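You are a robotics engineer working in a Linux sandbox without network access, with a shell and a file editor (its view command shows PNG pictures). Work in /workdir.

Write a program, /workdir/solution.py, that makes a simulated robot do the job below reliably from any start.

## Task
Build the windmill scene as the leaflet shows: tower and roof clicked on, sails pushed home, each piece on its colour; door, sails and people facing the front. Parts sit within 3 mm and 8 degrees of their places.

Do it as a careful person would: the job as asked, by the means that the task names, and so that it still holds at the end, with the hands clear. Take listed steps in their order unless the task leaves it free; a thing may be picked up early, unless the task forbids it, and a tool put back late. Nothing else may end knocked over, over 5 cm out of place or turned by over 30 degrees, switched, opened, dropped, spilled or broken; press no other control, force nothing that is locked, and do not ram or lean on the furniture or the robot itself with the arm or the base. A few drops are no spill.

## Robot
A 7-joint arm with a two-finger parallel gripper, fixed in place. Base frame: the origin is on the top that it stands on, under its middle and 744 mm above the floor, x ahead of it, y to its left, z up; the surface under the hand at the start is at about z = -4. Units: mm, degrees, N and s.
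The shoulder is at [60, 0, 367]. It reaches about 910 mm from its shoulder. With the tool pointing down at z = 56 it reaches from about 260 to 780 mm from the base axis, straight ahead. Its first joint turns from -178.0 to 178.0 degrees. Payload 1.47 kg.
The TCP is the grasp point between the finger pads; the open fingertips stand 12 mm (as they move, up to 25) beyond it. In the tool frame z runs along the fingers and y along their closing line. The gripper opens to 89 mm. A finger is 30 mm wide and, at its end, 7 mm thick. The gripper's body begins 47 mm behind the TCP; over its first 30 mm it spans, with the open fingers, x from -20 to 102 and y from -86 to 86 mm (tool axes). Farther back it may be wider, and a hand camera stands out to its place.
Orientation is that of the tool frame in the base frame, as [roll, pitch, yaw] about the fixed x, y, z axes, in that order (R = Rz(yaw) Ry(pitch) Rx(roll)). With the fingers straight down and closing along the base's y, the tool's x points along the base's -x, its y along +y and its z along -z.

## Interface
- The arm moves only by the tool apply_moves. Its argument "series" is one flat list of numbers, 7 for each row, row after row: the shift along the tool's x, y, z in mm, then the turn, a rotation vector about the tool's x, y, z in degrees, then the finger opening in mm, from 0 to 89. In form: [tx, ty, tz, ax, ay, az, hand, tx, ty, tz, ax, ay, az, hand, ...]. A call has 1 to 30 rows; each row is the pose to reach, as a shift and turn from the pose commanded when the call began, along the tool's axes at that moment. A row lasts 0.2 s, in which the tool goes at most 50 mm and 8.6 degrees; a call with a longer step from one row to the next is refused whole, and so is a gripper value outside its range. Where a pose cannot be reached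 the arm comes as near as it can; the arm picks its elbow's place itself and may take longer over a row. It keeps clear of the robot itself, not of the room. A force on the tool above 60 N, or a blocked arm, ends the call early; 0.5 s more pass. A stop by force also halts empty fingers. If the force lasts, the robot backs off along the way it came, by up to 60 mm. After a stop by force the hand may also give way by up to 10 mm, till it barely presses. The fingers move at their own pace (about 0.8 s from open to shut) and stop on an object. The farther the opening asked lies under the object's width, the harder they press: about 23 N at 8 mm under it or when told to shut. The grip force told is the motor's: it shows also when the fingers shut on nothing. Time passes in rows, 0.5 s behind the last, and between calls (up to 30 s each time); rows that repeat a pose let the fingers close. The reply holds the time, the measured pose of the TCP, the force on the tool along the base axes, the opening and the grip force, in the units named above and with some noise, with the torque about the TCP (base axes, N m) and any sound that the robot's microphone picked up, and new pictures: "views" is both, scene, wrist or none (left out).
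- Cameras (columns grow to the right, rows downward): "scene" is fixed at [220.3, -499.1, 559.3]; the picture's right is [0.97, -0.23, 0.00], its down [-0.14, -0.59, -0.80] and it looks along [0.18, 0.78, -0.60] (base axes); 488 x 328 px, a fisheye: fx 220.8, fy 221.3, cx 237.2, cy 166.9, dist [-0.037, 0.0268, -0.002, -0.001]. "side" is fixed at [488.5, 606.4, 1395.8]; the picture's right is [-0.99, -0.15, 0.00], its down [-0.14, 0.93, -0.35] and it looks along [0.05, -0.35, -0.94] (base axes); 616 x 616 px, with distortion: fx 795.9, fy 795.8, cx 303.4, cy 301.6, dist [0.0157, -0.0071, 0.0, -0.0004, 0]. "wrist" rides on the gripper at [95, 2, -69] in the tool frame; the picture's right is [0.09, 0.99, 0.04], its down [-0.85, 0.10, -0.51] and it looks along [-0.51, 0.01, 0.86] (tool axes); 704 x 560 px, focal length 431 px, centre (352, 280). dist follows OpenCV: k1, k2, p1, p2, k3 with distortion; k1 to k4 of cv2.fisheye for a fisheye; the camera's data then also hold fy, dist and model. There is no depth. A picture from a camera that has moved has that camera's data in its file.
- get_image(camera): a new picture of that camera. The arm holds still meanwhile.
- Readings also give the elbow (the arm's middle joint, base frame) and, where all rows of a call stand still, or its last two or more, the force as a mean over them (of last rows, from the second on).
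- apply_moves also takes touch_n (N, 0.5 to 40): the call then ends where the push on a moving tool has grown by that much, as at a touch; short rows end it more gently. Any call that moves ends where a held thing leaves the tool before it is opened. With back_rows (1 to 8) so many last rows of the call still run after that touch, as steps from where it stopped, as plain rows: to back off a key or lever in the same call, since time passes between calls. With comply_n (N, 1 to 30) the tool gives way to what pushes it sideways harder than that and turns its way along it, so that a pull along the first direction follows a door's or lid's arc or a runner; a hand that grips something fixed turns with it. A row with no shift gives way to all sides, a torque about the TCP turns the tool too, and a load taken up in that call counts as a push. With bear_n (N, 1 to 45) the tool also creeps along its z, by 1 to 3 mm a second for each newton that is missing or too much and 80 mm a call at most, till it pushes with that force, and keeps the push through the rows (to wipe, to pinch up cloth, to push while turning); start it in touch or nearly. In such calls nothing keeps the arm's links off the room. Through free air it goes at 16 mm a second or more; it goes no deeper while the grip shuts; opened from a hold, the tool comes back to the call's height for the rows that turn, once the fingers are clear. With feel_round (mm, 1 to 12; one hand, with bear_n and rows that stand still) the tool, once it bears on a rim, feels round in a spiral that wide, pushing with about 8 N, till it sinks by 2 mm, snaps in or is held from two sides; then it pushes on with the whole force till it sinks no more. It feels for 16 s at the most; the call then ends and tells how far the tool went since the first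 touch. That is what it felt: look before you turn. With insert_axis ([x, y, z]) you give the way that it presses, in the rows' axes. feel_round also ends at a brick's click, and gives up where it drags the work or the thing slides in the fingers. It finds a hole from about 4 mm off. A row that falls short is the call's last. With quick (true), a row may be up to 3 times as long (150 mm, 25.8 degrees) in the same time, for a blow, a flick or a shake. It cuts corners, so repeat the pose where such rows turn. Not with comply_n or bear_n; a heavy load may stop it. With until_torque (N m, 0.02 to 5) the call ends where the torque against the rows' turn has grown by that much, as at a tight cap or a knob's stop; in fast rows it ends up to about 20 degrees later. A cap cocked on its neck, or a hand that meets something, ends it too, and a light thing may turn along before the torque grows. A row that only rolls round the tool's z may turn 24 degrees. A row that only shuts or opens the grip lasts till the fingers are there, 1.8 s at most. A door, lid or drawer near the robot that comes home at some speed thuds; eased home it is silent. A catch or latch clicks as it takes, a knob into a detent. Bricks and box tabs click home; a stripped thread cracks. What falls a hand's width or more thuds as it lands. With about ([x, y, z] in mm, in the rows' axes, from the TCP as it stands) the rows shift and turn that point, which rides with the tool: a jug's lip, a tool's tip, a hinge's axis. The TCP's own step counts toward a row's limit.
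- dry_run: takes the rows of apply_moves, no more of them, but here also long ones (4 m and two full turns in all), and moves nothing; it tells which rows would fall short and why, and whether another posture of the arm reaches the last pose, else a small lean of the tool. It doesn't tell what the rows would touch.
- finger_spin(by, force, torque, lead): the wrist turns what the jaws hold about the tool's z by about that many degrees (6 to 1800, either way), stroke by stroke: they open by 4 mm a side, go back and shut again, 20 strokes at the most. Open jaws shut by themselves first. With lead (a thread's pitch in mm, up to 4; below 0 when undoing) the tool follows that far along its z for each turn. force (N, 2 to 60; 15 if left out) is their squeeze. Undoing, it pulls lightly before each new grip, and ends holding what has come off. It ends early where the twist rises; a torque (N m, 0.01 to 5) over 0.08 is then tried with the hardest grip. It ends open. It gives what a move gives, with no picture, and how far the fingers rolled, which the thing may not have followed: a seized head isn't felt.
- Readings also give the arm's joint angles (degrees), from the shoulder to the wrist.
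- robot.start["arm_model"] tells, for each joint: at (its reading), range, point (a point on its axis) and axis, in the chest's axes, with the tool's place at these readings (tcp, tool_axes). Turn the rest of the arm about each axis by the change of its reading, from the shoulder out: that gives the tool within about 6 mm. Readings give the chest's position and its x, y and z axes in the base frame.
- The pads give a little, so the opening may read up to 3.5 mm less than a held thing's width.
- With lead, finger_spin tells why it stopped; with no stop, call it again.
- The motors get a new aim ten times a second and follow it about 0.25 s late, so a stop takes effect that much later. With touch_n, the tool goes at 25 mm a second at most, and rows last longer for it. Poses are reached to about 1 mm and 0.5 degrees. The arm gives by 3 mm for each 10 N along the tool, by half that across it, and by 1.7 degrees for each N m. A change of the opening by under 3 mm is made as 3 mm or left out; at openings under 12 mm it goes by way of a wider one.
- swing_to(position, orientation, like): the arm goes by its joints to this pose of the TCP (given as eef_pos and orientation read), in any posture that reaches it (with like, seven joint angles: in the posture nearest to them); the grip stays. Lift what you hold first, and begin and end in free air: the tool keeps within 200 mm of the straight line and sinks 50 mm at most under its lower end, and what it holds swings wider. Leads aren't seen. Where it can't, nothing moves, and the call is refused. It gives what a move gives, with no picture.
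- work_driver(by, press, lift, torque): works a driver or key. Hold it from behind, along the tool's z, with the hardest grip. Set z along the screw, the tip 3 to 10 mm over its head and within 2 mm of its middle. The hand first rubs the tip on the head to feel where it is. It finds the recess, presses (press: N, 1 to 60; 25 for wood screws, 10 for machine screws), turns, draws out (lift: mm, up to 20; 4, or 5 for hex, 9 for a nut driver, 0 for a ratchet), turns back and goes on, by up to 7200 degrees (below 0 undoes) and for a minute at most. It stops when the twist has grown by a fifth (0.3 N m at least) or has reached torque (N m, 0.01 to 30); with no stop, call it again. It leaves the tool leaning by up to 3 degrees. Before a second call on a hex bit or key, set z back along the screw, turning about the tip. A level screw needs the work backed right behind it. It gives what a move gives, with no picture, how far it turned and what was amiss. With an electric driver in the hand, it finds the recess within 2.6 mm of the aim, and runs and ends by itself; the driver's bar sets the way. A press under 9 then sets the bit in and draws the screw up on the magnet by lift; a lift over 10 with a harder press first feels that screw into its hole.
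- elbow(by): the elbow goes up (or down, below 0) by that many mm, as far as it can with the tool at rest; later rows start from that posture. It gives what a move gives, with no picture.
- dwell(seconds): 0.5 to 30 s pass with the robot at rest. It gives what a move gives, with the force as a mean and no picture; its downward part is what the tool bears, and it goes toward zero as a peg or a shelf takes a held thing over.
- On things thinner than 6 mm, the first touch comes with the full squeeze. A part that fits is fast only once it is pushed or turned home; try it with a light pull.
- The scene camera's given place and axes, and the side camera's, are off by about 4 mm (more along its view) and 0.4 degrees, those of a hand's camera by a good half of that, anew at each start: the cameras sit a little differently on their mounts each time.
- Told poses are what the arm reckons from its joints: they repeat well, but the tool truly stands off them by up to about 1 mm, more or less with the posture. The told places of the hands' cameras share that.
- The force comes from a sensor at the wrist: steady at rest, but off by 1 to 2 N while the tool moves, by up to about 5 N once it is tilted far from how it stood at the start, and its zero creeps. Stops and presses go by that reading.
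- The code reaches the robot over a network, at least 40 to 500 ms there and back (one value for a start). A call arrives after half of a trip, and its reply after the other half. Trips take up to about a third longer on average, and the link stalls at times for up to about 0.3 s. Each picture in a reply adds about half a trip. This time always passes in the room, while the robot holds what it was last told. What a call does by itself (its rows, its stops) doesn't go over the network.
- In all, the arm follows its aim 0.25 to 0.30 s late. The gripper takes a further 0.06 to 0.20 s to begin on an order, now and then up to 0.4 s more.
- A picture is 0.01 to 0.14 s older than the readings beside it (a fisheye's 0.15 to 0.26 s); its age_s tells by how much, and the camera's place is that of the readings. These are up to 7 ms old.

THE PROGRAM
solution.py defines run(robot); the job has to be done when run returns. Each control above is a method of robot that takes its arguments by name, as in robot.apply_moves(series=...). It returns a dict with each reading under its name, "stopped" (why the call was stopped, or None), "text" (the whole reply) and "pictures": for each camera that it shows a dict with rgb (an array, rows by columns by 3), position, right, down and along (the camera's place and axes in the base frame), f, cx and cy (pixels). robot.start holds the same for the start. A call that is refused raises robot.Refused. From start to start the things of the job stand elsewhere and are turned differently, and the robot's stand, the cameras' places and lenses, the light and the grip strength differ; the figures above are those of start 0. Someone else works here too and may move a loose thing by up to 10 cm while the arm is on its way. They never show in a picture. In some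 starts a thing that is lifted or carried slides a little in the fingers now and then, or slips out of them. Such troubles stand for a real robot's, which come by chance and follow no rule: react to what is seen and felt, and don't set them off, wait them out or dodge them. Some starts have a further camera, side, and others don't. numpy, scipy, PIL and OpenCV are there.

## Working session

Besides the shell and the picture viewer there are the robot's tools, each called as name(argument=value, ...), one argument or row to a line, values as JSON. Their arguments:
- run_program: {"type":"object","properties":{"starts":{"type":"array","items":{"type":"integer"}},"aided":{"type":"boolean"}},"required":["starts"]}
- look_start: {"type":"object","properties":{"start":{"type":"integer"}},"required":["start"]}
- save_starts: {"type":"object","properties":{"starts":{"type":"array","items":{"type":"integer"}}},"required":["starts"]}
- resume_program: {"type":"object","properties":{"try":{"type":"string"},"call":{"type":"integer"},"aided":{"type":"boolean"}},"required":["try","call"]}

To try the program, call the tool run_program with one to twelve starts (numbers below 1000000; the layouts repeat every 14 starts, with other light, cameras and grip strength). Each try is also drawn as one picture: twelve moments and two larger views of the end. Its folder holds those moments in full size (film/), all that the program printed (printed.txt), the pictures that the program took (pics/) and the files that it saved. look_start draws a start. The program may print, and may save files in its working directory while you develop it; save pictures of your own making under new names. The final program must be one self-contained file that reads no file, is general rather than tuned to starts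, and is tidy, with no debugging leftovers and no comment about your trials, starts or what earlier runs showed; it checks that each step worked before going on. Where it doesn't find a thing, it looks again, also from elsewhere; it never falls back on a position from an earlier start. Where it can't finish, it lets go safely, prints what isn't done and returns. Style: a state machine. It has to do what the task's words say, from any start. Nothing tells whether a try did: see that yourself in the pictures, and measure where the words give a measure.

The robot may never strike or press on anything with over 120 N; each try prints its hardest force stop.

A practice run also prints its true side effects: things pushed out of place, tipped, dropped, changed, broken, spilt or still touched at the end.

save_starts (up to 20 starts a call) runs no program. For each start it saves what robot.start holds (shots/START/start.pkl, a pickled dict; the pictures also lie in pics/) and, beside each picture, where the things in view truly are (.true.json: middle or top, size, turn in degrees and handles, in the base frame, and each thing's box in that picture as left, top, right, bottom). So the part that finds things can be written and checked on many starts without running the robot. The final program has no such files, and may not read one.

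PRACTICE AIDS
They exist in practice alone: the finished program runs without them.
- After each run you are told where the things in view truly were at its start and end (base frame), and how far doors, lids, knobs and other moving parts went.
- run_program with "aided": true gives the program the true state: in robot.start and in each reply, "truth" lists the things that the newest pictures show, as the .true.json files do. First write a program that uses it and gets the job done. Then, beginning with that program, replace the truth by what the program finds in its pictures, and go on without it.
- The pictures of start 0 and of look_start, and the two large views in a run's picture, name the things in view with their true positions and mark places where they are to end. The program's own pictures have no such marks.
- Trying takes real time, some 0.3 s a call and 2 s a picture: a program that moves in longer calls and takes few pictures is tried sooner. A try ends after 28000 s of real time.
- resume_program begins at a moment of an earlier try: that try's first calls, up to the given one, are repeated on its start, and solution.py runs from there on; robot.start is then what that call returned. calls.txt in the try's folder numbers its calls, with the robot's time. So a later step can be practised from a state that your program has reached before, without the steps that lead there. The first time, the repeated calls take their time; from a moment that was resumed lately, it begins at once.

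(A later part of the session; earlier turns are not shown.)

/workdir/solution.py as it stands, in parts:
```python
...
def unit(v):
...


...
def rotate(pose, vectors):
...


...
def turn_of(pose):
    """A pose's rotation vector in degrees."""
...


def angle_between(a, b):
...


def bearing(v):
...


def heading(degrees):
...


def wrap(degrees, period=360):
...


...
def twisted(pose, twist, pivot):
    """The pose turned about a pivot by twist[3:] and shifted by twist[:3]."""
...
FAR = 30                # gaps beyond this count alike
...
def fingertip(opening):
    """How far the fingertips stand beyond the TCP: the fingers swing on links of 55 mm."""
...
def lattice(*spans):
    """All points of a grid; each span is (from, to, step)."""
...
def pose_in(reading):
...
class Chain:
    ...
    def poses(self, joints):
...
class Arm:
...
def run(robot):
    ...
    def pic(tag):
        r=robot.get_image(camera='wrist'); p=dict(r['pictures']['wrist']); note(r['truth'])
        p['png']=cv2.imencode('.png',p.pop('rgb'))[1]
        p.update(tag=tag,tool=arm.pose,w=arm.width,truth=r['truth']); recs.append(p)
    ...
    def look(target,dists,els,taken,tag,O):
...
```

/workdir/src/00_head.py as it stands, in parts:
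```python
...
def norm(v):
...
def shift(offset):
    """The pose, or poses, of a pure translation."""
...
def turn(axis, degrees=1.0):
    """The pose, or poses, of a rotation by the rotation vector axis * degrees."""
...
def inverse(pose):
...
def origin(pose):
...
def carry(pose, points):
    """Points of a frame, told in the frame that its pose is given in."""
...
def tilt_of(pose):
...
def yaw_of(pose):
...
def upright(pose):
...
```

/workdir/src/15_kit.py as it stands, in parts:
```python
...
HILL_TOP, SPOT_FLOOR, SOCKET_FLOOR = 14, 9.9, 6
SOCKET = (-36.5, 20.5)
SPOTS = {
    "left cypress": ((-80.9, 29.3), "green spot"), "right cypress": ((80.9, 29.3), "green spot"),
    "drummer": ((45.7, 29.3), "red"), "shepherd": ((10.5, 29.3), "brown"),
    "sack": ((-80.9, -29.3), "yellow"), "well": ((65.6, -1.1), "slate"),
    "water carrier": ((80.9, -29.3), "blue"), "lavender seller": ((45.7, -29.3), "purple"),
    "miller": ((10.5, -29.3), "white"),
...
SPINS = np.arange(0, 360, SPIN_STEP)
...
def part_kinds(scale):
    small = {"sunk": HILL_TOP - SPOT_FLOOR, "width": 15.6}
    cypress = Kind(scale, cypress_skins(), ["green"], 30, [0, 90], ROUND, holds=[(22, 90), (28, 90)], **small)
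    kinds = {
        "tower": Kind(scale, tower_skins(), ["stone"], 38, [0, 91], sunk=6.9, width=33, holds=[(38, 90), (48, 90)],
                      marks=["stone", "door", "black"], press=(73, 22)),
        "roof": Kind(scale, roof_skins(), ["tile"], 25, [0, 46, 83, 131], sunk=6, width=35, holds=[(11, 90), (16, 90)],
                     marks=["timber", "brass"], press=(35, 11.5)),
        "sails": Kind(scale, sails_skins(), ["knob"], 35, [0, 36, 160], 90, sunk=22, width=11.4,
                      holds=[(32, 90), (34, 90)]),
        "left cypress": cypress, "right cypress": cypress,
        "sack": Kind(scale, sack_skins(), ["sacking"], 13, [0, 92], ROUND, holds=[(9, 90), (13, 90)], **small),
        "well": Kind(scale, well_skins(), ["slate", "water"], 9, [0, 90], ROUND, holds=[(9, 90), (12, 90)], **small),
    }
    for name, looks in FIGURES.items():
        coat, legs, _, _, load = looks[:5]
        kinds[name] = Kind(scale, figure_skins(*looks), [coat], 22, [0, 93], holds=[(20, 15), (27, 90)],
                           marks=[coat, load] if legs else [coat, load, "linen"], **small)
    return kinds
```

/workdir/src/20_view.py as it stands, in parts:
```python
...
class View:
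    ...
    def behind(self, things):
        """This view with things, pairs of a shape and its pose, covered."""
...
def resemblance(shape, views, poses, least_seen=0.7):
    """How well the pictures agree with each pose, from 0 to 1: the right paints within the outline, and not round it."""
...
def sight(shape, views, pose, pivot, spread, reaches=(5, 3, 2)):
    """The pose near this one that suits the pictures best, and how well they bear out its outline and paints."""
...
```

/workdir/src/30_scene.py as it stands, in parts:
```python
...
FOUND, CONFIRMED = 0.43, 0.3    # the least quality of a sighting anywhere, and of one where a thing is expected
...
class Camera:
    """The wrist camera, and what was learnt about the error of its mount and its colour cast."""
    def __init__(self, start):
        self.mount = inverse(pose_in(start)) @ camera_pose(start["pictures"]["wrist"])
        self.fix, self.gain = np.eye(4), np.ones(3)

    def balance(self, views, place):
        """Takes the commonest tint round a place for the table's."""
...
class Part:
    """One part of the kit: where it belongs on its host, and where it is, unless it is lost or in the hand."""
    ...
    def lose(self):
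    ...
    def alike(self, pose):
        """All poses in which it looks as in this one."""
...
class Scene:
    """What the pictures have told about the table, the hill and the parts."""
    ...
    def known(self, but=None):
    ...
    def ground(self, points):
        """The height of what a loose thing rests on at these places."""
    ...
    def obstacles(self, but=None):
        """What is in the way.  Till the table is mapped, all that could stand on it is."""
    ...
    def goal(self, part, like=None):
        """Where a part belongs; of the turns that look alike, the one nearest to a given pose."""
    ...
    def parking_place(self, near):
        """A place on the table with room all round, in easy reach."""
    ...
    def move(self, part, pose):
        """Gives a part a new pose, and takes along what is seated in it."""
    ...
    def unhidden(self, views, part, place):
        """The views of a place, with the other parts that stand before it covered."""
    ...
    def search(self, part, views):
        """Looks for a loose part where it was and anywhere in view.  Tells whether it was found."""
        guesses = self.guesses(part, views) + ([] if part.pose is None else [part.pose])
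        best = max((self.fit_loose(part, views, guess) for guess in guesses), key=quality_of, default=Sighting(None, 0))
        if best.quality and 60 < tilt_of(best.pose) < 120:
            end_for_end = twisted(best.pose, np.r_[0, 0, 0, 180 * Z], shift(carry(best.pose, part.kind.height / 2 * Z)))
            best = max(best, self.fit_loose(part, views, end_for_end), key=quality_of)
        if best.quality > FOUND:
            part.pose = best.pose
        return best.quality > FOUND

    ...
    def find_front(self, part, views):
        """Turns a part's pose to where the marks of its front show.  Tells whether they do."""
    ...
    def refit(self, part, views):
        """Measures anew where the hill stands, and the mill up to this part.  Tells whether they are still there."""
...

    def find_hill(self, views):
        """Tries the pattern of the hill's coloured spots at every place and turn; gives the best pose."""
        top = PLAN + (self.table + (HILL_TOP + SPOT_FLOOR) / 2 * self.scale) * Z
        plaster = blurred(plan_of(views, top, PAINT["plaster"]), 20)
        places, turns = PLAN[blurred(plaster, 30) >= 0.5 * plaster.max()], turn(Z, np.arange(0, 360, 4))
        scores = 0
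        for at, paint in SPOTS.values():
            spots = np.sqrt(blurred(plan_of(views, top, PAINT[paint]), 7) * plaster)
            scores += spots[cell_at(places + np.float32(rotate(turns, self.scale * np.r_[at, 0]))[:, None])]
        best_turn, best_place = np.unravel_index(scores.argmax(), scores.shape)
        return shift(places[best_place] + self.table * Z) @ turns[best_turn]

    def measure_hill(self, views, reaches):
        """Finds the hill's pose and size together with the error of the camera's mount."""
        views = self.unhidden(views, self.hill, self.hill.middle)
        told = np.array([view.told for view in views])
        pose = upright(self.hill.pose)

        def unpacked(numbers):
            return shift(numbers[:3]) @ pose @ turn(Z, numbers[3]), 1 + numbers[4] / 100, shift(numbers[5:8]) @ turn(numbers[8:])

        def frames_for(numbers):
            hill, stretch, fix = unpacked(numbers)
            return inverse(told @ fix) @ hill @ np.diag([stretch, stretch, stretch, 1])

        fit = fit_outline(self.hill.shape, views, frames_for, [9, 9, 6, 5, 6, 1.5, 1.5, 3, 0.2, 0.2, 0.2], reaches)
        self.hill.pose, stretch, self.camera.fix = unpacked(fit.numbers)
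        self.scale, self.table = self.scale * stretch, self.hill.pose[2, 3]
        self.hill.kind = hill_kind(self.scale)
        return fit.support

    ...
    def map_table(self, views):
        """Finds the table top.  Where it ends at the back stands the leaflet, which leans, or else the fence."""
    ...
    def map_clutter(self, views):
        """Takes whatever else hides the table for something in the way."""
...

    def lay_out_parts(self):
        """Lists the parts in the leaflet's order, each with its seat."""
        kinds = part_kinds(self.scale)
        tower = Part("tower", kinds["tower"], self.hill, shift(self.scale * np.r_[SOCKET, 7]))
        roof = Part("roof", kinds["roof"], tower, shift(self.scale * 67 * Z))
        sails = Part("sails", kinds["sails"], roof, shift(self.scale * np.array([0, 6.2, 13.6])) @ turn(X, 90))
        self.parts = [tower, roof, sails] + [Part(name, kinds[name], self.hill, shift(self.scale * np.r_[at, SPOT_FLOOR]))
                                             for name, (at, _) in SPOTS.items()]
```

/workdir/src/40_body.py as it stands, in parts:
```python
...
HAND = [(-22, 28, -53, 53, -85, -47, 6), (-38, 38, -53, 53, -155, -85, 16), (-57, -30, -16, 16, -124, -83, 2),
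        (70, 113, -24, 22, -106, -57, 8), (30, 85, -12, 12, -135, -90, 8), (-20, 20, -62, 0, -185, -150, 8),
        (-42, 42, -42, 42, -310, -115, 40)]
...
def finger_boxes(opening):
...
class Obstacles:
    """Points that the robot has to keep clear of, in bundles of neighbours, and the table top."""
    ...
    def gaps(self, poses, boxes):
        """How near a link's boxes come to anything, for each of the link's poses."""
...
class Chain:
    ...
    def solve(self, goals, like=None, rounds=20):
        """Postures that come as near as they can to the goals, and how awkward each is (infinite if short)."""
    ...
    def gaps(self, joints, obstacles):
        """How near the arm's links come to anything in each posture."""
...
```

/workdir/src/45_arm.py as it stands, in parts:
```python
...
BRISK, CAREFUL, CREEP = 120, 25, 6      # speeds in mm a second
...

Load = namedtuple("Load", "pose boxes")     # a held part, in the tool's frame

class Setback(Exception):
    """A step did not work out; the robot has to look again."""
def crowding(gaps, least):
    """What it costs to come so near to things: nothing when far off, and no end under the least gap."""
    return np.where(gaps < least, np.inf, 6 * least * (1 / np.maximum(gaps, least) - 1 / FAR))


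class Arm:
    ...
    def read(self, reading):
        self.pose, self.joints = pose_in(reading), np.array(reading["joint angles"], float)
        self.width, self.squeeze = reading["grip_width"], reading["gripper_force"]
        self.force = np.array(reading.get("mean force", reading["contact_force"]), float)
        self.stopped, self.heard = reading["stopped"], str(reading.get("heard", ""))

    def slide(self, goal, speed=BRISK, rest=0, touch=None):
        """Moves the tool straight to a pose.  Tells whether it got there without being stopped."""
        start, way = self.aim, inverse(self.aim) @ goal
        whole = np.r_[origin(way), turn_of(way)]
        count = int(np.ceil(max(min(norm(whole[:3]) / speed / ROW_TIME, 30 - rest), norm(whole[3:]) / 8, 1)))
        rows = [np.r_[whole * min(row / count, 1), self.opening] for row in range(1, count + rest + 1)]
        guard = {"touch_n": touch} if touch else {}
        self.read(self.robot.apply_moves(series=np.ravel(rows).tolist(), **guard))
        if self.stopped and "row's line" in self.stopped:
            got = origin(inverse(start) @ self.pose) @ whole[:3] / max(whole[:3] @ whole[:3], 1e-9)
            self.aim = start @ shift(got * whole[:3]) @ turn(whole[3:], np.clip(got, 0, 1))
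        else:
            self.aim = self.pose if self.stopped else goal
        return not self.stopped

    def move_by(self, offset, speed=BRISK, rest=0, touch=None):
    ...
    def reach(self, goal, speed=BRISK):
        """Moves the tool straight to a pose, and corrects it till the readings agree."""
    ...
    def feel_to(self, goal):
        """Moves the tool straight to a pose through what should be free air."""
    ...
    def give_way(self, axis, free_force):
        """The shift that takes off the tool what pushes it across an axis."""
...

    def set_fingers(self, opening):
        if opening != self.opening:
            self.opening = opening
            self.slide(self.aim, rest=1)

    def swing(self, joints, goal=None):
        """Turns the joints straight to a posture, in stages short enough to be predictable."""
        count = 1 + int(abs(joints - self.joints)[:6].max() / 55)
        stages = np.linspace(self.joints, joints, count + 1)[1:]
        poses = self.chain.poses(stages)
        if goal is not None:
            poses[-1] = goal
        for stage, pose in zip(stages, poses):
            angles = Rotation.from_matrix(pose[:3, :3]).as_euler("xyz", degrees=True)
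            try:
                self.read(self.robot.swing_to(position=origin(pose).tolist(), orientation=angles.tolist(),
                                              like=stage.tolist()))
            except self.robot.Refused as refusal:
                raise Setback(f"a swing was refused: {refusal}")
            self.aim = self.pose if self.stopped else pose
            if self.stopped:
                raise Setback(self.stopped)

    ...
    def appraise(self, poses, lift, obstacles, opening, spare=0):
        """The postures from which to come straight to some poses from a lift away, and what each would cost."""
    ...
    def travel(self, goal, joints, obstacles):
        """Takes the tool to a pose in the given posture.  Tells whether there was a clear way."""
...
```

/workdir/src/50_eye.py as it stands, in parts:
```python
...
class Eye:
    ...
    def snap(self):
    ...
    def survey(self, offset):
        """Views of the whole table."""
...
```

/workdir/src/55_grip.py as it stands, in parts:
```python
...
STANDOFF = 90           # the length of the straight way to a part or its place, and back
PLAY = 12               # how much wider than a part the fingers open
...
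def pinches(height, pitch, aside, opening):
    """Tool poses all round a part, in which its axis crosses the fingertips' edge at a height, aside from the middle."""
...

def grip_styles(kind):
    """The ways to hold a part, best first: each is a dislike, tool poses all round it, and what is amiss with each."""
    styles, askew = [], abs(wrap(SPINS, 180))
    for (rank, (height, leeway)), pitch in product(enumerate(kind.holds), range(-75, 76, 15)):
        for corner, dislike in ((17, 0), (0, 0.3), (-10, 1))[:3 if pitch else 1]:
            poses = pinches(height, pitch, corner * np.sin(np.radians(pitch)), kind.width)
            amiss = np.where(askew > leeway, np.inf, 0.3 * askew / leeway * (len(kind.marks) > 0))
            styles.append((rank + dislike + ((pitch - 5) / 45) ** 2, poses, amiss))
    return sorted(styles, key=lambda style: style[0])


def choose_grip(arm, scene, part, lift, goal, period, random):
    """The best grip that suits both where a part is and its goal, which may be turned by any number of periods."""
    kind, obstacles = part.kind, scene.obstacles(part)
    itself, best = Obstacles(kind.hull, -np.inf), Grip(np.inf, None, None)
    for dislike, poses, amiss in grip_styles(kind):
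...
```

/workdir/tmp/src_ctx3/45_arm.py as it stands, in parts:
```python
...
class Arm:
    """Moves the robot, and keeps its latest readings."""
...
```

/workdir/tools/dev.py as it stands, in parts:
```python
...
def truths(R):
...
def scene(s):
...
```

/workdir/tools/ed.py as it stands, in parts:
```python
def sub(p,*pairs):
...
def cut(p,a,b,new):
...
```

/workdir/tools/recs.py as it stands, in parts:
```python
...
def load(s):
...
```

```bash
cd /workdir/tools; cat > t11.py <<'E'
from dev import *
class Rb: pass
st,S=scene(14); rb=Rb(); rb.start=st; arm=Arm(rb); T=truths(load(14))
for p in S.parts[:3]: p.pose=S.goal(p); p.seated=True
p=S.parts[3]; goal=S.goal(p); k=p.kind; print(origin(goal),yaw_of(goal),S.scale)
t=[t for t in T if 'leaflet' in t['name'] and norm(t['centre'])<900]; print(t)
t=min(t,key=lambda t:norm(t['centre']-origin(goal))); L=shift(t['centre'])@turn(Z,t['yaw']); print('goal in leaflet',carry(inverse(L),origin(goal)))
w=carry(inverse(L),S.walls); w=w[(S.walls[:,2]<S.table+12)&(abs(w[:,0])<260)]; print(w[::6,:2].round().T)
mill=Obstacles(np.vstack([q.points for q in S.known(p)]),S.table); wall=Obstacles(S.walls,S.table); own=Obstacles(k.hull,-np.inf)
for h in (22,28,38,44):
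  for pitch in range(-45,46,15):
    P=pinches(h*S.scale,pitch,17*np.sin(np.radians(pitch)),k.width); G=goal@P; way=shift(np.outer([0,.2,.5,1],90*Z))[:,None]@G
    g=[o.gaps(way.reshape(-1,4,4),HAND+finger_boxes(k.width+12)).reshape(4,-1).min(0) for o in (mill,wall)]
    q,c=arm.chain.solve(G); a=arm.chain.gaps(q,S.obstacles(p)); q2,c2=arm.chain.solve(way[-1],q,6)
    m=np.minimum(*g); i=np.argsort(-m)[:3]
    print(h,pitch,'own %.0f'%own.gaps(P,HAND).max(),[(int(SPINS[j]),int(g[0][j]),int(g[1][j]),round(float(c[j]),1),round(float(c2[j]),1),int(a[j])) for j in i])
E
python t11.py
```

```text
[742.94 161.66  14.54] -136.68409047571402 1.8401349828108806
[{'name': 'leaflet', 'centre': [759.0, -130.0, 136.0], 'size': [442.0, 203.0, 279.0], 'yaw': -138.0, 'tilt': 0, 'foot_top_z': [-4.0, 275.0]}, {'name': 'leaflet', 'centre': [14.0, -769.0, 136.0], 'size': [442.0, 203.0, 279.0], 'yaw': -138.0, 'tilt': 0, 'foot_top_z': [-4.0, 275.0]}]
goal in leaflet [-183.22 -227.5  -121.46]
[[ 258.  217.  187.  157.  127.   97.   67.   37.    7.  -23.  -54.  -84. -114. -144. -174. -204. -233.  258.  108.  -42. -192.]
 [  97.  -97.  -97.  -97.  -96.  -96.  -96.  -96.  -95.  -95. -100. -100.  -99.  -99.  -99.  -98.  -78.  117.  119.  120.  121.]]
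22 -45 own 22 [(345, 26, 30, inf, inf, -271), (330, 26, 30, inf, inf, -321), (315, 23, 30, inf, inf, -266)]
22 -30 own 6 [(345, 1, 30, inf, inf, -306), (0, 0, 30, inf, inf, -280), (315, 0, 30, inf, inf, -301)]
22 -15 own -4 [(30, -2, 30, inf, inf, -30), (255, -5, 30, 5.4, 7.0, 30), (240, -6, 30, 0.4, 0.4, 30)]
22 0 own -6 [(135, 1, 30, 0.4, 0.4, 30), (30, -2, 30, 0.4, 0.4, 30), (195, -2, 30, 0.4, 0.4, 30)]
22 15 own -4 [(150, 17, 30, inf, inf, -45), (135, 17, 30, inf, inf, -45), (120, 17, 30, inf, inf, -45)]
22 30 own 10 [(150, 28, 30, inf, inf, -309), (165, 23, 30, inf, inf, -303), (135, 22, 30, inf, inf, -299)]
22 45 own 24 [(150, 28, 30, inf, inf, -319), (165, 26, 30, inf, inf, -262), (135, 23, 30, inf, inf, -255)]
28 -45 own 26 [(330, 27, 30, inf, inf, -320), (345, 26, 30, inf, inf, -257), (315, 22, 30, inf, inf, -254)]
28 -30 own 14 [(345, 8, 30, inf, inf, -306), (0, 7, 30, inf, inf, -280), (330, 6, 30, inf, inf, -301)]
28 -15 own 6 [(30, -2, 30, inf, inf, -14), (255, -5, 30, 3.7, inf, 30), (240, -6, 30, 0.4, 0.5, 30)]
28 0 own 4 [(135, 3, 30, 0.4, 0.4, 30), (120, 0, 30, 0.4, 0.4, 30), (225, 0, 30, 0.4, 0.4, 30)]
28 15 own 6 [(150, 22, 30, inf, inf, -45), (135, 22, 30, inf, inf, -45), (120, 15, 30, inf, inf, -45)]
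28 30 own 15 [(150, 26, 30, inf, inf, -310), (135, 20, 30, inf, inf, -299), (165, 19, 30, inf, inf, -302)]
28 45 own 28 [(150, 28, 30, inf, inf, -319), (165, 26, 30, inf, inf, -258), (135, 22, 30, inf, inf, -250)]
38 -45 own 30 [(315, 25, 30, inf, inf, -239), (330, 25, 30, inf, inf, -320), (0, 22, 30, inf, inf, -257)]
38 -30 own 29 [(345, 20, 30, inf, inf, -307), (0, 14, 30, inf, inf, -280), (330, 12, 30, inf, inf, -298)]
38 -15 own 24 [(15, -2, 30, inf, inf, -45), (30, -2, 30, inf, inf, 6), (180, -2, 30, 0.1, 0.1, 30)]
38 0 own 22 [(135, 4, 30, 0.3, 0.4, 30), (120, 0, 30, 0.3, 0.4, 30), (165, 0, 30, 0.4, 0.4, 30)]
38 15 own 24 [(135, 23, 30, inf, inf, -45), (150, 22, 30, inf, inf, -45), (120, 18, 30, inf, inf, -41)]
38 30 own 29 [(135, 23, 30, inf, inf, -298), (150, 22, 30, inf, inf, -311), (165, 20, 30, inf, inf, -301)]
38 45 own 30 [(135, 25, 30, inf, inf, -242), (150, 25, 30, inf, inf, -319), (180, 22, 30, inf, inf, -258)]
44 -45 own 30 [(330, 24, 30, inf, inf, -319), (315, 24, 30, inf, inf, -225), (345, 22, 30, inf, inf, -235)]
44 -30 own 30 [(345, 20, 30, inf, inf, -307), (330, 15, 30, inf, inf, -296), (0, 10, 30, inf, inf, -279)]
44 -15 own 30 [(330, 0, 30, inf, inf, -45), (15, -2, 30, inf, inf, -45), (180, -2, 30, 0.1, 0.1, 30)]
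44 0 own 30 [(150, 4, 30, 0.3, 0.5, 30), (135, 4, 30, 0.3, 0.5, 30), (120, 0, 30, 0.3, 0.5, 30)]
44 15 own 30 [(135, 24, 30, inf, inf, -45), (150, 20, 30, inf, inf, -45), (120, 16, 30, inf, inf, -34)]
44 30 own 30 [(135, 23, 30, inf, inf, -297), (150, 22, 30, inf, inf, -311), (165, 20, 30, inf, inf, -299)]
44 45 own 30 [(150, 24, 30, inf, inf, -319), (135, 24, 30, inf, inf, -237), (165, 22, 30, inf, inf, -246)]
```

```bash
cd /workdir; python tools/lst.py 0 14 28 6 20 1000 | grep -i "start\|^[0-9]\|hill\|shepherd\|sail c\|roof" | cut -c1-170
```

```text
== start 0 [359.6, 337.5, 337.2] ['scene', 'wrist', 'side']
  brown shepherd figure          [601, -93, 35] [29, 33, 78] yaw 136 tilt 0 [-4, 74] 
  mill roof                      [507, 424, 34] [65, 65, 75] yaw 27 tilt 0 [-4, 71] 
  plaster hill                   [598, 98, 9] [370, 178, 26] yaw -137 tilt 0 [-4, 22] 
  sail cross                     [844, 283, 44] [159, 159, 78] yaw 41 tilt 0 [5, 83] 
== start 14 [312.9, 431.5, 286.3] ['scene', 'wrist', 'side']
  brown shepherd figure          [601, -93, 35] [29, 33, 78] yaw 136 tilt 0 [-4, 74] 
  mill roof                      [507, 424, 34] [65, 65, 75] yaw 27 tilt 0 [-4, 71] 
  plaster hill                   [598, 98, 9] [370, 178, 26] yaw -137 tilt 0 [-4, 22] 
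  sail cross                     [844, 283, 44] [159, 159, 78] yaw 41 tilt 0 [5, 83] 
== start 28 [462.4, -21.5, 310.6] ['scene', 'wrist', 'side']
  brown shepherd figure          [601, -93, 35] [29, 33, 78] yaw 136 tilt 0 [-4, 74] 
  mill roof                      [507, 424, 34] [65, 65, 75] yaw 27 tilt 0 [-4, 71] 
  plaster hill                   [598, 98, 9] [370, 178, 26] yaw -137 tilt 0 [-4, 22] 
  sail cross                     [844, 283, 44] [159, 159, 78] yaw 41 tilt 0 [5, 83] 
== start 6 [454.8, 127.9, 346.8] ['scene', 'wrist', 'side']
  brown shepherd figure          [364, 46, 34] [28, 31, 74] yaw -21 tilt 0 [-3, 71] 
  mill roof                      [350, 649, 32] [61, 61, 71] yaw -45 tilt 0 [-3, 68] 
  plaster hill                   [210, 363, 9] [350, 168, 25] yaw 173 tilt 0 [-3, 21] 
  sail cross                     [511, 649, 42] [151, 151, 74] yaw 157 tilt 0 [5, 79] 
== start 20 [231.6, 290.8, 280.3] ['scene', 'wrist', 'side']
  brown shepherd figure          [364, 46, 34] [28, 31, 74] yaw -21 tilt 0 [-3, 71] 
  mill roof                      [350, 649, 32] [61, 61, 71] yaw -45 tilt 0 [-3, 68] 
  plaster hill                   [210, 363, 9] [350, 168, 25] yaw 173 tilt 0 [-3, 21] 
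  sail cross                     [511, 649, 42] [151, 151, 74] yaw 157 tilt 0 [5, 79] 
== start 1000 [226.5, 360.3, 266.7] ['scene', 'wrist', 'side']
  brown shepherd figure          [364, 46, 34] [28, 31, 74] yaw -21 tilt 0 [-3, 71] 
  mill roof                      [350, 649, 32] [61, 61, 71] yaw -45 tilt 0 [-3, 68] 
  plaster hill                   [210, 363, 9] [350, 168, 25] yaw 173 tilt 0 [-3, 21] 
  sail cross                     [511, 649, 42] [151, 151, 74] yaw 157 tilt 0 [5, 79] 
```

```bash
cd /workdir; python - <<'E'
import sys; sys.path.insert(0,'tools')
from ed import *
cut('src/55_grip.py','def grip_styles','def choose_grip','''def grip_styles(kind):
    """The ways to hold a part, best first: each is a dislike, tool poses all round it, and what is amiss with each."""
    styles, askew = [], abs(wrap(SPINS, 180))
    for (rank, (height, leeway)), pitch in product(enumerate(kind.holds), PITCHES):
        amiss = np.where(askew > leeway, np.inf, 0.3 * askew / leeway * (len(kind.marks) > 0))
        deepest = 15 * np.sin(np.radians(pitch))
        for aside in [deepest] + [edge for edge in (-9, 0, 9) if abs(edge - deepest) > 4.5]:
            dislike = 1.5 * rank + abs(aside - deepest) / 12 + ((pitch - 3) / 45) ** 2
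            styles.append((dislike, pinches(height, pitch, aside, kind.width), amiss))
    return sorted(styles, key=lambda style: style[0])


''')
sub('src/55_grip.py',('''
Grip = ''','''PITCHES = (-75, -60, -45, -30, -17, -8, 0, 8, 17, 30, 45, 60, 75)

Grip = '''))
sub('src/15_kit.py',('holds=[(22, 90), (28, 90)]','holds=[(22, 90), (28, 90), (36, 90)]'))
sub('src/45_arm.py',("6 * least * (1 / np.maximum(gaps, least) - 1 / FAR))","2.5 * least ** 1.5 * (1 / np.maximum(gaps, least) - 1 / FAR))"))
E
cat > src/60_job.py <<'E'

# ---------------------------------------------------------------- the job

TRIES = 8                               # how often a part is gone for before it is given up
NEAR_ENOUGH, TRUE_ENOUGH = 2.2, 4.5     # how far a seated part may be seen from its place, in mm and degrees
LIGHT_TOUCH, HARDEST_PRESS = 3, 50      # in N
NUDGES = np.vstack([np.zeros((3, 3)), 1.2 * heading(np.arange(0, 360, 60)), 2.3 * heading(np.arange(30, 390, 40))])


class State(Enum):
    MAP = auto()        # survey the table and measure the hill
    CHOOSE = auto()     # take up the next part in the leaflet's order
    SEARCH = auto()     # find what is not where it was
    INSPECT = auto()    # look closely at how the part stands
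    PICK = auto()
    PARK = auto()       # stand it on the table, to be gripped anew
    SEAT = auto()
    CHECK = auto()      # look closely at how it sits
    PRESS = auto()
    REVIEW = auto()     # look over the whole scene
    RECOVER = auto()
    FINISH = auto()
    DONE = auto()


class Builder:
    """The state machine.  Each state is the method of its name, and gives the next state."""

    def __init__(self, robot):
        self.arm, self.scene = Arm(robot), Scene(Camera(robot.start))
        self.eye = Eye(self.arm, self.scene)
        self.random = np.random.default_rng(0)
        self.part = self.way_out = self.parking = None
        self.visits = Counter()

    def run(self):
        state = State.MAP
        while state is not State.DONE:
            self.visits[state] += 1
            try:
                state = getattr(self, state.name.lower())()
            except Setback as setback:
                print(f"{state.name.lower()}: {setback}")
                state = State.RECOVER if self.visits[State.RECOVER] < 40 else State.FINISH

    def map(self):
        arm, scene, start = self.arm, self.scene, origin(pose_in(self.arm.robot.start))
        if self.visits[State.MAP] > 3:
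            return State.FINISH
        outward = (origin(arm.pose) - arm.chain.shoulder) * [1, 1, 0]
        arm.move_by((400 - arm.pose[2, 3]) * Z - unit(outward) * max(0, norm(outward) - 380))
        views = self.eye.survey(13 * (self.visits[State.MAP] - 1))
        scene.camera.balance(views, start)
        scene.hill.pose = scene.find_hill(views)
        if scene.measure_hill(views, (16, 8, 4, 2)) < FOUND:
            scene.hill.pose = None
            raise Setback("the hill was not found")
        scene.map_table(views)
        scene.lay_out_parts()
        for part in scene.parts:
            scene.search(part, views)
        scene.map_clutter(views)
        close = []
        for outlook in (OVERHEAD, ACROSS, ACROSS, DETAIL, DETAIL):
            close += self.eye.look(scene.hill.middle, scene.hill, outlook, close)
        scene.measure_hill(close, (10, 5, 3, 2))
        scene.lay_out_parts()
        return State.CHOOSE

    def choose(self):
        if not self.scene.parts:
            return State.MAP
        wanted = [part for part in self.scene.parts if not part.done and part.tries < TRIES
                  and (part.host.done or part.host is self.scene.hill)]
        if not wanted:
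            return State.REVIEW
        self.part = wanted[0]
        self.part.tries += 1
        if self.part.pose is None or any(part.last_place is not None for part in (self.scene.hill, *wanted)):
            return State.SEARCH
        return State.CHECK if self.part.seated else State.INSPECT

    def search(self):
        scene, hill = self.scene, self.scene.hill
        views = self.eye.survey(self.random.uniform(-15, 15))
        if hill.last_place is not None:
            scene.move(hill, scene.find_hill(views))
            scene.refit(hill, views)
            hill.last_place = None
        for part in scene.parts:
            if part.pose is None and not scene.search(part, views):
                place, close = hill.middle if part.last_place is None else part.last_place, []
                for outlook in (OVERHEAD, OVERHEAD, ACROSS, ACROSS):
                    close += self.eye.look(np.r_[place[:2], scene.ground(place)], part, outlook, close)
                scene.search(part, close)
            part.last_place = None
        scene.map_clutter(views)
        return State.CHOOSE

    def inspect(self):
        scene, part, views = self.scene, self.part, []
        standing = tilt_of(part.pose) < 15
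        side = bearing(rotate(part.pose, -Y if standing else Z)) if part.kind.marks else None
        for _ in range(2):
            views += self.look_at(part, views, None if views else side)
        if not scene.search(part, views):
            part.lose()
            return State.CHOOSE
        part.front_seen = not part.kind.marks
        for _ in range(4 if part.kind.marks and tilt_of(part.pose) < 15 else 0):
            side = yaw_of(part.pose) - 90 if scene.find_front(part, views) else None
            part.front_seen = side is not None
            if part.front_seen and any(abs(wrap(bearing(origin(view.pose) - part.middle) - side)) < 55 for view in views):
                break
            views += self.look_at(part, views, side)
        return State.PICK

    def look_at(self, part, earlier, side):
        views = self.eye.look(part.middle, part, CLOSE, earlier, side)
        if part.pose is None:
            raise Setback(f"the {part.name} is no longer where it was")
        return views

    def pick(self):
        arm, scene, part, kind = self.arm, self.scene, self.part, self.part.kind
        lift = rotate(scene.goal(part), STANDOFF * Z) if part.seated else STANDOFF * Z
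        grip, after = self.plan_pick(lift)
        arm.set_fingers(min(arm.opening, kind.width + PLAY))
        self.come_to(shift(lift) @ part.pose @ grip.pose, grip.joints)
        arm.set_fingers(kind.width + PLAY)
        self.confirm_place(self.eye.snap())
        arm.reach(shift(0.85 * lift) @ part.pose @ grip.pose)
        arm.feel_to(part.pose @ grip.pose)
        arm.reach(part.pose @ grip.pose)
        arm.set_fingers(0)
        if abs(arm.width + 1 - kind.width) > 7:
            raise Setback(f"the fingers did not close on the {part.name}")
        held = inverse(arm.pose) @ part.pose
        arm.load = Load(shift(-carry(held, kind.middle)[1] * Y) @ held, kind.boxes, arm.width)
        part.lose()
        arm.move_by(0.3 * lift, CAREFUL)
        self.withdraw()
        return after

    def plan_pick(self, lift):
        """A grip for the part, and whether it goes straight to its seat with it or is first stood on the table."""
        scene, part = self.scene, self.part
        direct = Grip(np.inf, None, None)
        if part.front_seen:
            direct = choose_grip(self.arm, scene, part, lift, scene.goal(part), part.kind.period, self.random)
        if direct.cost < (np.inf if part.tries > 1 else 12):
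            return direct, State.SEAT
        self.parking = shift(scene.parking_place(part.middle))
        detour = choose_grip(self.arm, scene, part, lift, self.parking, ROUND, self.random)
        if min(direct.cost, detour.cost) == np.inf:
            raise Setback(f"there is no room to grip the {part.name}")
        return (direct, State.SEAT) if direct.cost < detour.cost + 4 else (detour, State.PARK)

    def confirm_place(self, view):
        """A last look before gripping."""
        part = self.part
        if part.pose is not None:
            pose, quality = sight(part.shape, self.scene.unhidden([view], part, part.middle), part.pose,
                                  shift(part.middle), [2, 2, FIXED, FIXED, FIXED, FIXED], (8, 4, 2))
            if quality > CONFIRMED and norm(origin(pose) - origin(part.pose)) < 3.5:
                part.pose = pose
                return
        raise Setback(f"the {part.name} is no longer where it was")

    def come_to(self, standoff, joints):
        if not self.arm.travel(standoff, joints, self.scene.obstacles()):
            raise Setback("there is no clear way for the arm")
        self.way_out = standoff

    def bring_over(self, goals, dislike=0):
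        """Carries the held part to the standoff of the handiest of some goals, and gives that one."""
        arm, lift = self.arm, rotate(goals[0], STANDOFF * Z)
        tools = goals @ inverse(arm.load.pose)
        joints, cost = arm.appraise(tools, lift, self.scene.obstacles(), self.part.kind.width + PLAY)
        best = np.argmin(cost + dislike)
        if cost[best] == np.inf:
            raise Setback(f"the {self.part.name} can't be put down as it is held")
        self.come_to(shift(lift) @ tools[best], joints[best])
        return goals[best]

    def measure_load(self, view, spread):
        """Finds how the part sits in the fingers.  The spread goes across the pads, between them and along its axis."""
        kind, load = self.part.kind, self.arm.load
        pose = view.tool @ load.pose
        pinch = pose @ shift(kind.holds[0][0] * Z) @ turn(Z, bearing(load.pose[1, :3]) + 90)
        found = sight(kind.shape, [view], pose, pinch, spread, (8, 4, 2))
        if found.quality < FOUND:
            slipped = twisted(pose, lattice((-6, 6, 3), (0, 0, 1), (-15, 3, 3), (0, 0, 1), (-30, 30, 6), (0, 0, 1)), pinch)
            guess = slipped[resemblance(kind.shape, [view], slipped).argmax()]
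            found = max(found, sight(kind.shape, [view], guess, pinch, [3, 1, 3, 1, 4, 4], (12, 8, 4, 2)), key=quality_of)
        if found.quality > CONFIRMED:
            self.arm.load = load._replace(pose=inverse(view.tool) @ found.pose)

    def park(self):
        arm, scene, part = self.arm, self.scene, self.part
        self.measure_load(self.eye.snap(), [1, 1, 2, 0.5, 3, 3])
        place, self.parking = shift(scene.parking_place(origin(arm.pose))) if self.parking is None else self.parking, None
        goal = self.bring_over(place @ turn(Z, yaw_of(scene.hill.pose) + SPINS), abs(wrap(SPINS)) / 90)
        arm.reach(shift(20 * Z) @ goal @ inverse(arm.load.pose))
        arm.move_by(-12 * Z, CAREFUL, touch=LIGHT_TOUCH) and arm.move_by(-20 * Z, CREEP, touch=LIGHT_TOUCH)
        self.let_go()
        return State.CHOOSE

    def let_go(self):
        arm, part = self.arm, self.part
        part.pose, part.last_place, arm.load = arm.pose @ arm.load.pose, None, None
        arm.set_fingers(part.kind.width + PLAY)
        self.withdraw()

    def withdraw(self):
        if self.way_out is not None:
            self.arm.slide(self.way_out) or self.arm.slide(self.way_out)
            self.way_out = None

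    def seat(self):
        arm, scene, part, kind = self.arm, self.scene, self.part, self.part.kind
        self.bring_over(part.alike(scene.goal(part)))
        views = self.take_aim([], [FIXED, 1, 2, FIXED, 2, 2])
        arm.reach(self.aim(kind.sunk + 14))
        views = self.take_aim(views, [FIXED, 1, 2, FIXED, 2, 2])
        for number, nudge in enumerate(NUDGES):
            arm.reach(self.aim(kind.sunk + 4, nudge), CAREFUL)
            axis, free_force = rotate(scene.goal(part), Z), arm.force
            arm.move_by(-(kind.sunk + 9) * axis, CREEP, touch=LIGHT_TOUCH)
            short = (origin(arm.pose) - origin(self.aim(0))) @ axis
            if short < 4:
                break
            if number < 2:
                arm.load = arm.load._replace(pose=arm.load.pose @ shift(np.clip(kind.sunk - short, -3, 3) * Z))
                self.take_aim(views[1:], [2, 1, FIXED, FIXED, 2, 2])
            arm.move_by((kind.sunk + 4 - min(short, kind.sunk)) * axis, CAREFUL)
        else:
            raise Setback(f"the {part.name} does not go in")
        part.seated, part.clicked = True, "snap" in arm.heard
        for _ in range(2):
            arm.move_by(arm.give_way(axis, free_force), rest=2)
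        self.let_go()
        return State.CHECK

    def aim(self, clearance, nudge=0):
        """The tool's pose that holds the part so far short of its place."""
        arm = self.arm
        return self.scene.goal(self.part, arm.pose @ arm.load.pose) @ shift(clearance * Z + nudge) @ inverse(arm.load.pose)

    def take_aim(self, earlier, spread):
        """Measures the held part and its seat in a new picture.  Gives the views of the seat."""
        view = self.eye.snap()
        self.measure_load(view, spread)
        views = earlier + [view.behind([(self.part.kind.shape, view.tool @ self.arm.load.pose)])]
        self.confirm_host(self.part.host, views)
        return views

    def confirm_host(self, host, views):
        if not self.scene.refit(host, views):
            self.scene.hill.last_place = self.scene.hill.middle
            raise Setback("the hill is no longer where it was")

    def check(self):
        part, views = self.part, []
        front = yaw_of(self.scene.hill.pose) - 90
        for _ in range(2):
            views += self.look_at(part, views, None if part.kind.period == ROUND else front)
        self.confirm_host(part.host, views)
        if not self.scene.measure_seated(part, views):
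            part.lose()
            raise Setback(f"the {part.name} is not in its place")
        if not self.scene.sits_well(part, NEAR_ENOUGH, TRUE_ENOUGH) and not part.clicked and part.tries < TRIES:
            part.tries, part.front_seen = part.tries + 1, True
            return State.PICK
        if part.kind.press and not part.clicked:
            return State.PRESS
        part.done = True
        return State.CHOOSE

    def press(self):
        arm, part = self.arm, self.part
        height, opening = part.kind.press
        pitches = np.repeat(PITCHES[3:-3], len(SPINS))
        tools = upright(part.pose) @ np.vstack([pinches(height, pitch, 13 * np.sign(pitch), opening) for pitch in PITCHES[3:-3]])
        joints, cost = arm.appraise(tools, 50 * Z, self.scene.obstacles(part), opening)
        best = np.argmin(cost + abs(pitches) / 2 + abs(joints - arm.joints).max(1) / 150)
        if cost[best] == np.inf:
            raise Setback(f"there is no room to press the {part.name}")
        arm.set_fingers(opening)
        self.come_to(shift(50 * Z) @ tools[best], joints[best])
        self.confirm_host(part, [self.eye.snap()])
        arm.reach(shift(12 * Z) @ tools[best])
        free_force = arm.force
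        arm.move_by(-24 * Z, CREEP, touch=LIGHT_TOUCH)
        for _ in range(22):
            arm.move_by(arm.give_way(Z, free_force) - 2 * Z, rest=1)
            part.clicked = "snap" in arm.heard
            if part.clicked or arm.stopped or (arm.force - free_force)[2] > HARDEST_PRESS:
                break
        self.withdraw()
        if not part.clicked:
            raise Setback(f"the {part.name} did not click")
        return State.CHECK

    def review(self):
        scene, views = self.scene, []
        front = yaw_of(scene.hill.pose) - 90
        for outlook, side in ((ACROSS, front - 40), (ACROSS, front + 40), (OVERHEAD, front), (ACROSS, front + 180)):
            views += self.eye.look(scene.hill.middle + 50 * Z, scene.hill, outlook, views, side)
        self.confirm_host(scene.hill, views)
        for part in scene.parts:
            if part.done and not (scene.measure_seated(part, views) and scene.sits_well(part, 3, 6)):
                part.done = self.visits[State.REVIEW] > 2
        again = any(not part.done and part.tries < TRIES for part in scene.parts) and self.visits[State.REVIEW] < 3
        return State.CHOOSE if again else State.FINISH

    def recover(self):
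        arm = self.arm
        if arm.load and not arm.holds():
            arm.load, self.part.last_place = None, origin(arm.pose)
        if not arm.load and arm.opening == 0:
            arm.set_fingers(self.part.kind.width + PLAY)
        self.withdraw()
        return State.PARK if arm.load else State.CHOOSE

    def finish(self):
        arm = self.arm
        try:
            if arm.load:
                arm.move_by((self.scene.table - arm.pose[2, 3]) * Z, CAREFUL, touch=LIGHT_TOUCH)
                self.way_out = shift(STANDOFF * Z) @ arm.pose
                self.let_go()
            joints = np.array([arm.joints[0], -30, 0, 110, 0, 70, 0])
            arm.travel(arm.chain.poses(joints[None])[0], joints, self.scene.obstacles())
        except Setback as setback:
            print(f"finish: {setback}")
        undone = [part.name for part in self.scene.parts or [self.scene.hill] if not part.done]
        print(f"Not done: {', '.join(undone)}." if undone else "The scene is built.")
        return State.DONE


def run(robot):
    Builder(robot).run()
E
python - <<'E'
import sys; sys.path.insert(0,'/workdir/tools')
from ed import *
sub('src/45_arm.py',('Load = namedtuple("Load", "pose boxes")     # a held part, in the tool\'s frame','Load = namedtuple("Load", "pose boxes width")       # a held part, in the tool\'s frame'),
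('''str(reading.get("heard", ""))
''','''str(reading.get("heard", ""))
        if self.load and (self.width < self.load.width - 8 or "left the tool" in str(self.stopped)):
            self.aim = self.pose
            raise Setback("the part slipped from the fingers")

    def holds(self):
        """Whether the load is still between the fingers after a moment's rest."""
        return self.robot.dwell(seconds=1)["grip_width"] > 4
'''))
sub('src/30_scene.py',('''    def find_hill(''','''    def measure_seated(self, part, views):
        """Finds how a part sits in its seat.  Tells whether it is there."""
        pose, quality = sight(part.shape, self.unhidden(views, part, part.middle), part.pose,
                              part.pose @ shift(part.kind.sunk * Z), [1, 1, 1, 1, 1, 4], (8, 5, 3, 2))
        if quality > CONFIRMED:
            self.move(part, pose)
        return quality > CONFIRMED

    def sits_well(self, part, mm, degrees):
        error = inverse(self.goal(part, part.pose)) @ part.pose
        offset = carry(error, part.kind.middle) - part.kind.middle - 1.5 * Z * bool(part.kind.press and not part.clicked)
        return norm(offset) < mm and norm(turn_of(error)) < degrees

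    def find_hill('''))
cut('src/30_scene.py','    def lay_out_parts',None,'''    def lay_out_parts(self):
        """Lists the parts in the leaflet's order, each with its seat, at the size that the hill has."""
        kinds, scale, earlier = part_kinds(self.scale), self.scale, self.parts
        tower = Part("tower", kinds["tower"], self.hill, shift(scale * np.r_[SOCKET, 7]))
        roof = Part("roof", kinds["roof"], tower, shift(scale * 67 * Z))
        sails = Part("sails", kinds["sails"], roof, shift(scale * np.array([0, 6.2, 13.6])) @ turn(X, 90))
        self.parts = [tower, roof, sails] + [Part(name, kinds[name], self.hill, shift(scale * np.r_[at, SPOT_FLOOR]))
                                             for name, (at, _) in SPOTS.items()]
        for part, same in zip(self.parts, earlier):
            part.pose = same.pose
''')
E
cat > exp/trace.py <<'E'

# ---------------------------------------------------------------- development trace (not part of the final program)
import sys, time, pickle, os, traceback
def run(robot):
    sys.stdout=open('log.txt','w',buffering=1); t0=time.time(); cv2.setNumThreads(1)
    np.set_printoptions(suppress=True,precision=1,linewidth=220)
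    G=globals(); T={}; N=[0,0]; vf=open('views.pkl','wb')
    def note(r):
        for t in r.get('truth') or []:
            if 'centre' in t and any(w in t['name'] for w in ('figure','mill ','sail c','clay','hill')):
                if 'cypress' in t['name']:
                    T['cyp']=[u for u in r['truth'] if 'cypress' in u['name']]
                else: T[t['name']]=[t]
    def truth(part,pose):
        key={'sails':'sail c'}.get(part.name,part.name.replace('left ','').replace('right ',''))
        c=[t for l in T.values() for t in l if key in t['name']]
        if not c or pose is None: return ''
        h=part.kind.hull; mid=carry(pose,(h.max(0)+h.min(0))/2); t=min(c,key=lambda t:norm(mid-t['centre']))
        return ' ERR %s yaw %.1f tilt %.1f/%s'%(mid-t['centre'],wrap(yaw_of(pose)-t['yaw'],part.kind.period) if part.kind.period>15 else 0,tilt_of(pose),t['tilt'])
    class Proxy:
        Refused=robot.Refused; start=robot.start
        def __getattr__(s,name):
            def call(**k):
                r=getattr(robot,name)(**k); N[0]+=1
                if name=='get_image':
                    note(r); p=dict(r['pictures']['wrist']); p['jpg']=cv2.imencode('.png',p.pop('rgb'),[cv2.IMWRITE_PNG_COMPRESSION,1])[1]; S=B.scene
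                    p.update(n=N[1],w=B.arm.width,truth=r.get('truth'),fix=S.camera.fix,gain=S.camera.gain,mount=S.camera.mount,scale=S.scale,table=S.table,part=B.part and B.part.name,
                             load=B.arm.load and B.arm.load.pose,poses={q.name:(q.pose,q.seated) for q in S.known()})
                    pickle.dump(p,vf); vf.flush(); print('  pic',N[1],'call',N[0],np.array(p['position']),'az %.0f el %.0f'%(bearing(-np.array(p['along'])),angle_between(np.array(p['along']),Z)-90)); N[1]+=1
                elif r['stopped'] or r.get('heard') or 'touch_n' in k or (name=='apply_moves' and cur[0] in VERBOSE):
                    print('   ',N[0],name,np.array(k.get('series',[0]*7)[-7:]),'at',r['eef_pos'],'F',r.get('mean force',r['contact_force']),'w',r['grip_width'],(r['stopped'] or '')[:70],r.get('heard') or '')
                if name=='swing_to' and abs(np.subtract(r['joint angles'],k['like'])).max()>12: print('    posture',np.array(r['joint angles']),np.array(k['like']))
                return r
            return call
    VERBOSE=('seat','press'); cur=['']
    def wrapf(owner,name,after):
        f=getattr(owner,name) if owner else G[name]
        def g(*a,**k):
            r=f(*a,**k); after(r,*a); return r
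        if owner: setattr(owner,name,g)
        else: G[name]=g
    def d(a,b):
        e=inverse(a)@b; return '%s %s'%(origin(e),turn_of(e))
    def a_sight(r,shape,views,pose,pivot,*rest):
        who=sys._getframe(2).f_code.co_name
        p=[q for q in (B.part,B.scene.hill,*B.scene.parts) if q and shape in (q.kind.shape,q.kind.seated)][0]
        if who!='fit_loose': print('  ',who,p.name,len(views),'q %.2f'%r.quality,d(pivot,r.pose@inverse(pose)@pivot),truth(p,r.pose))
        else: Q.append(round(float(r.quality),2))
    Q=[]
    def a_search(r,S,p,views):
        print('   search',p.name,len(views),r,Q,p.pose is not None and p.middle,truth(p,p.pose)); Q.clear()
    wrapf(None,'sight',a_sight); wrapf(Scene,'search',a_search)
    wrapf(Scene,'measure_hill',lambda r,S,*a:print('   hill %.2f scale %.3f'%(r,S.scale),origin(S.hill.pose),'%.1f'%yaw_of(S.hill.pose),'fix',d(np.eye(4),S.camera.fix)))
    wrapf(Scene,'sits_well',lambda r,S,p,*a:print('   SITS',p.name,r,d(S.goal(p,p.pose)@shift(p.kind.middle),p.pose@shift(p.kind.middle))))
    def a_grip(r,arm,S,p,*a):
        if r.pose is None: print('   grip none'); return
        pit=np.arcsin(-r.pose[2,0]); tip=carry(r.pose,fingertip(p.kind.width)*Z); x=unit(r.pose[:3,0]*[1,1,0]); aside=-(tip@x)/np.cos(pit)
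        print('   grip cost %.1f pitch %.0f aside %.0f h %.0f spin %.0f'%(r.cost,np.degrees(pit),aside,(tip[2]-aside*np.sin(pit))/S.scale,bearing(x)),r.joints)
    wrapf(None,'choose_grip',a_grip)
    wrapf(Arm,'set_fingers',lambda r,arm,o:o==0 and print('   gripped',arm.width,arm.squeeze,'of %.1f'%B.part.kind.width))
    wrapf(Arm,'travel',lambda r,*a:r or print('   no route'))
    wrapf(Part,'lose',lambda r,p:sys._getframe(2).f_code.co_name!='pick' and print('   LOST',p.name,sys._getframe(2).f_code.co_name))
    for st in State:
        n=st.name.lower()
        if hasattr(Builder,n):
            def g(s,f=getattr(Builder,n),n=n):
                cur[0]=n
                if n!='choose': print('==',n.upper(),s.part and s.part.name,'call',N[0],'t %.0f cpu %.0f'%(time.time()-t0,time.process_time()))
                try: return f(s)
                except Setback as e: print('SETBACK',end=' '); raise
            setattr(Builder,n,g)
    note(robot.start); B=Builder(Proxy())
    try: B.run()
    except Exception: print('CRASH',traceback.format_exc())
    print('END calls',N,'t %.0f cpu %.0f'%(time.time()-t0,time.process_time()))
E
cat > build.sh <<'E'
#!/bin/sh
cd /workdir
if [ "$1" = final ]; then cat src/*.py > solution.py; else cat src/*.py exp/trace.py > solution.py; fi
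python -m py_compile solution.py && (python -m pyflakes solution.py 2>/dev/null; wc -l solution.py)
E
chmod +x build.sh; ./build.sh; df -h /workdir | tail -1
cd tools; (python t10.py 14 & python t10.py 21; wait)
```

```text
1868 solution.py
/dev/vda        252G  2.7G   79G   4% /
14  tow:P6.0(p-60 h34)>1.9(p-0 h48) roo:0.8(p-0 h11) sai:2.1(p45 h36) lef:5.9(p-0 h36) rig:1.0(p30 h24) dru:4.0(p30 h29) she:2.9(p17 h28) sac:1.5(p17 h10) wel:1.4(p8 h9) wat:1.8(p-0 h27) lav:1.8(p-0 h27) mil:2.8(p17 h28) 12s
21  tow:P6.0(p60 h44)>1.8(p-0 h48) roo:0.8(p-0 h11) sai:1.6(p30 h34) lef:2.4(p45 h26) rig:1.0(p30 h24) dru:2.3(p-8 h27) she:NONEP2.1(p30 h29)>1.9(p17 h28) sac:3.1(p30 h11) wel:1.5(p8 h9) wat:3.2(p17 h28) lav:1.9(p-0 h27) mil:2.4(p17 h28) 16s
```

```bash
cd /workdir; wc -l src/*.py
```

```text
  118 src/00_head.py
   51 src/05_paint.py
  160 src/10_shape.py
  163 src/15_kit.py
  183 src/20_view.py
  321 src/30_scene.py
  166 src/40_body.py
  167 src/45_arm.py
   77 src/50_eye.py
   44 src/55_grip.py
  343 src/60_job.py
 1793 total
```

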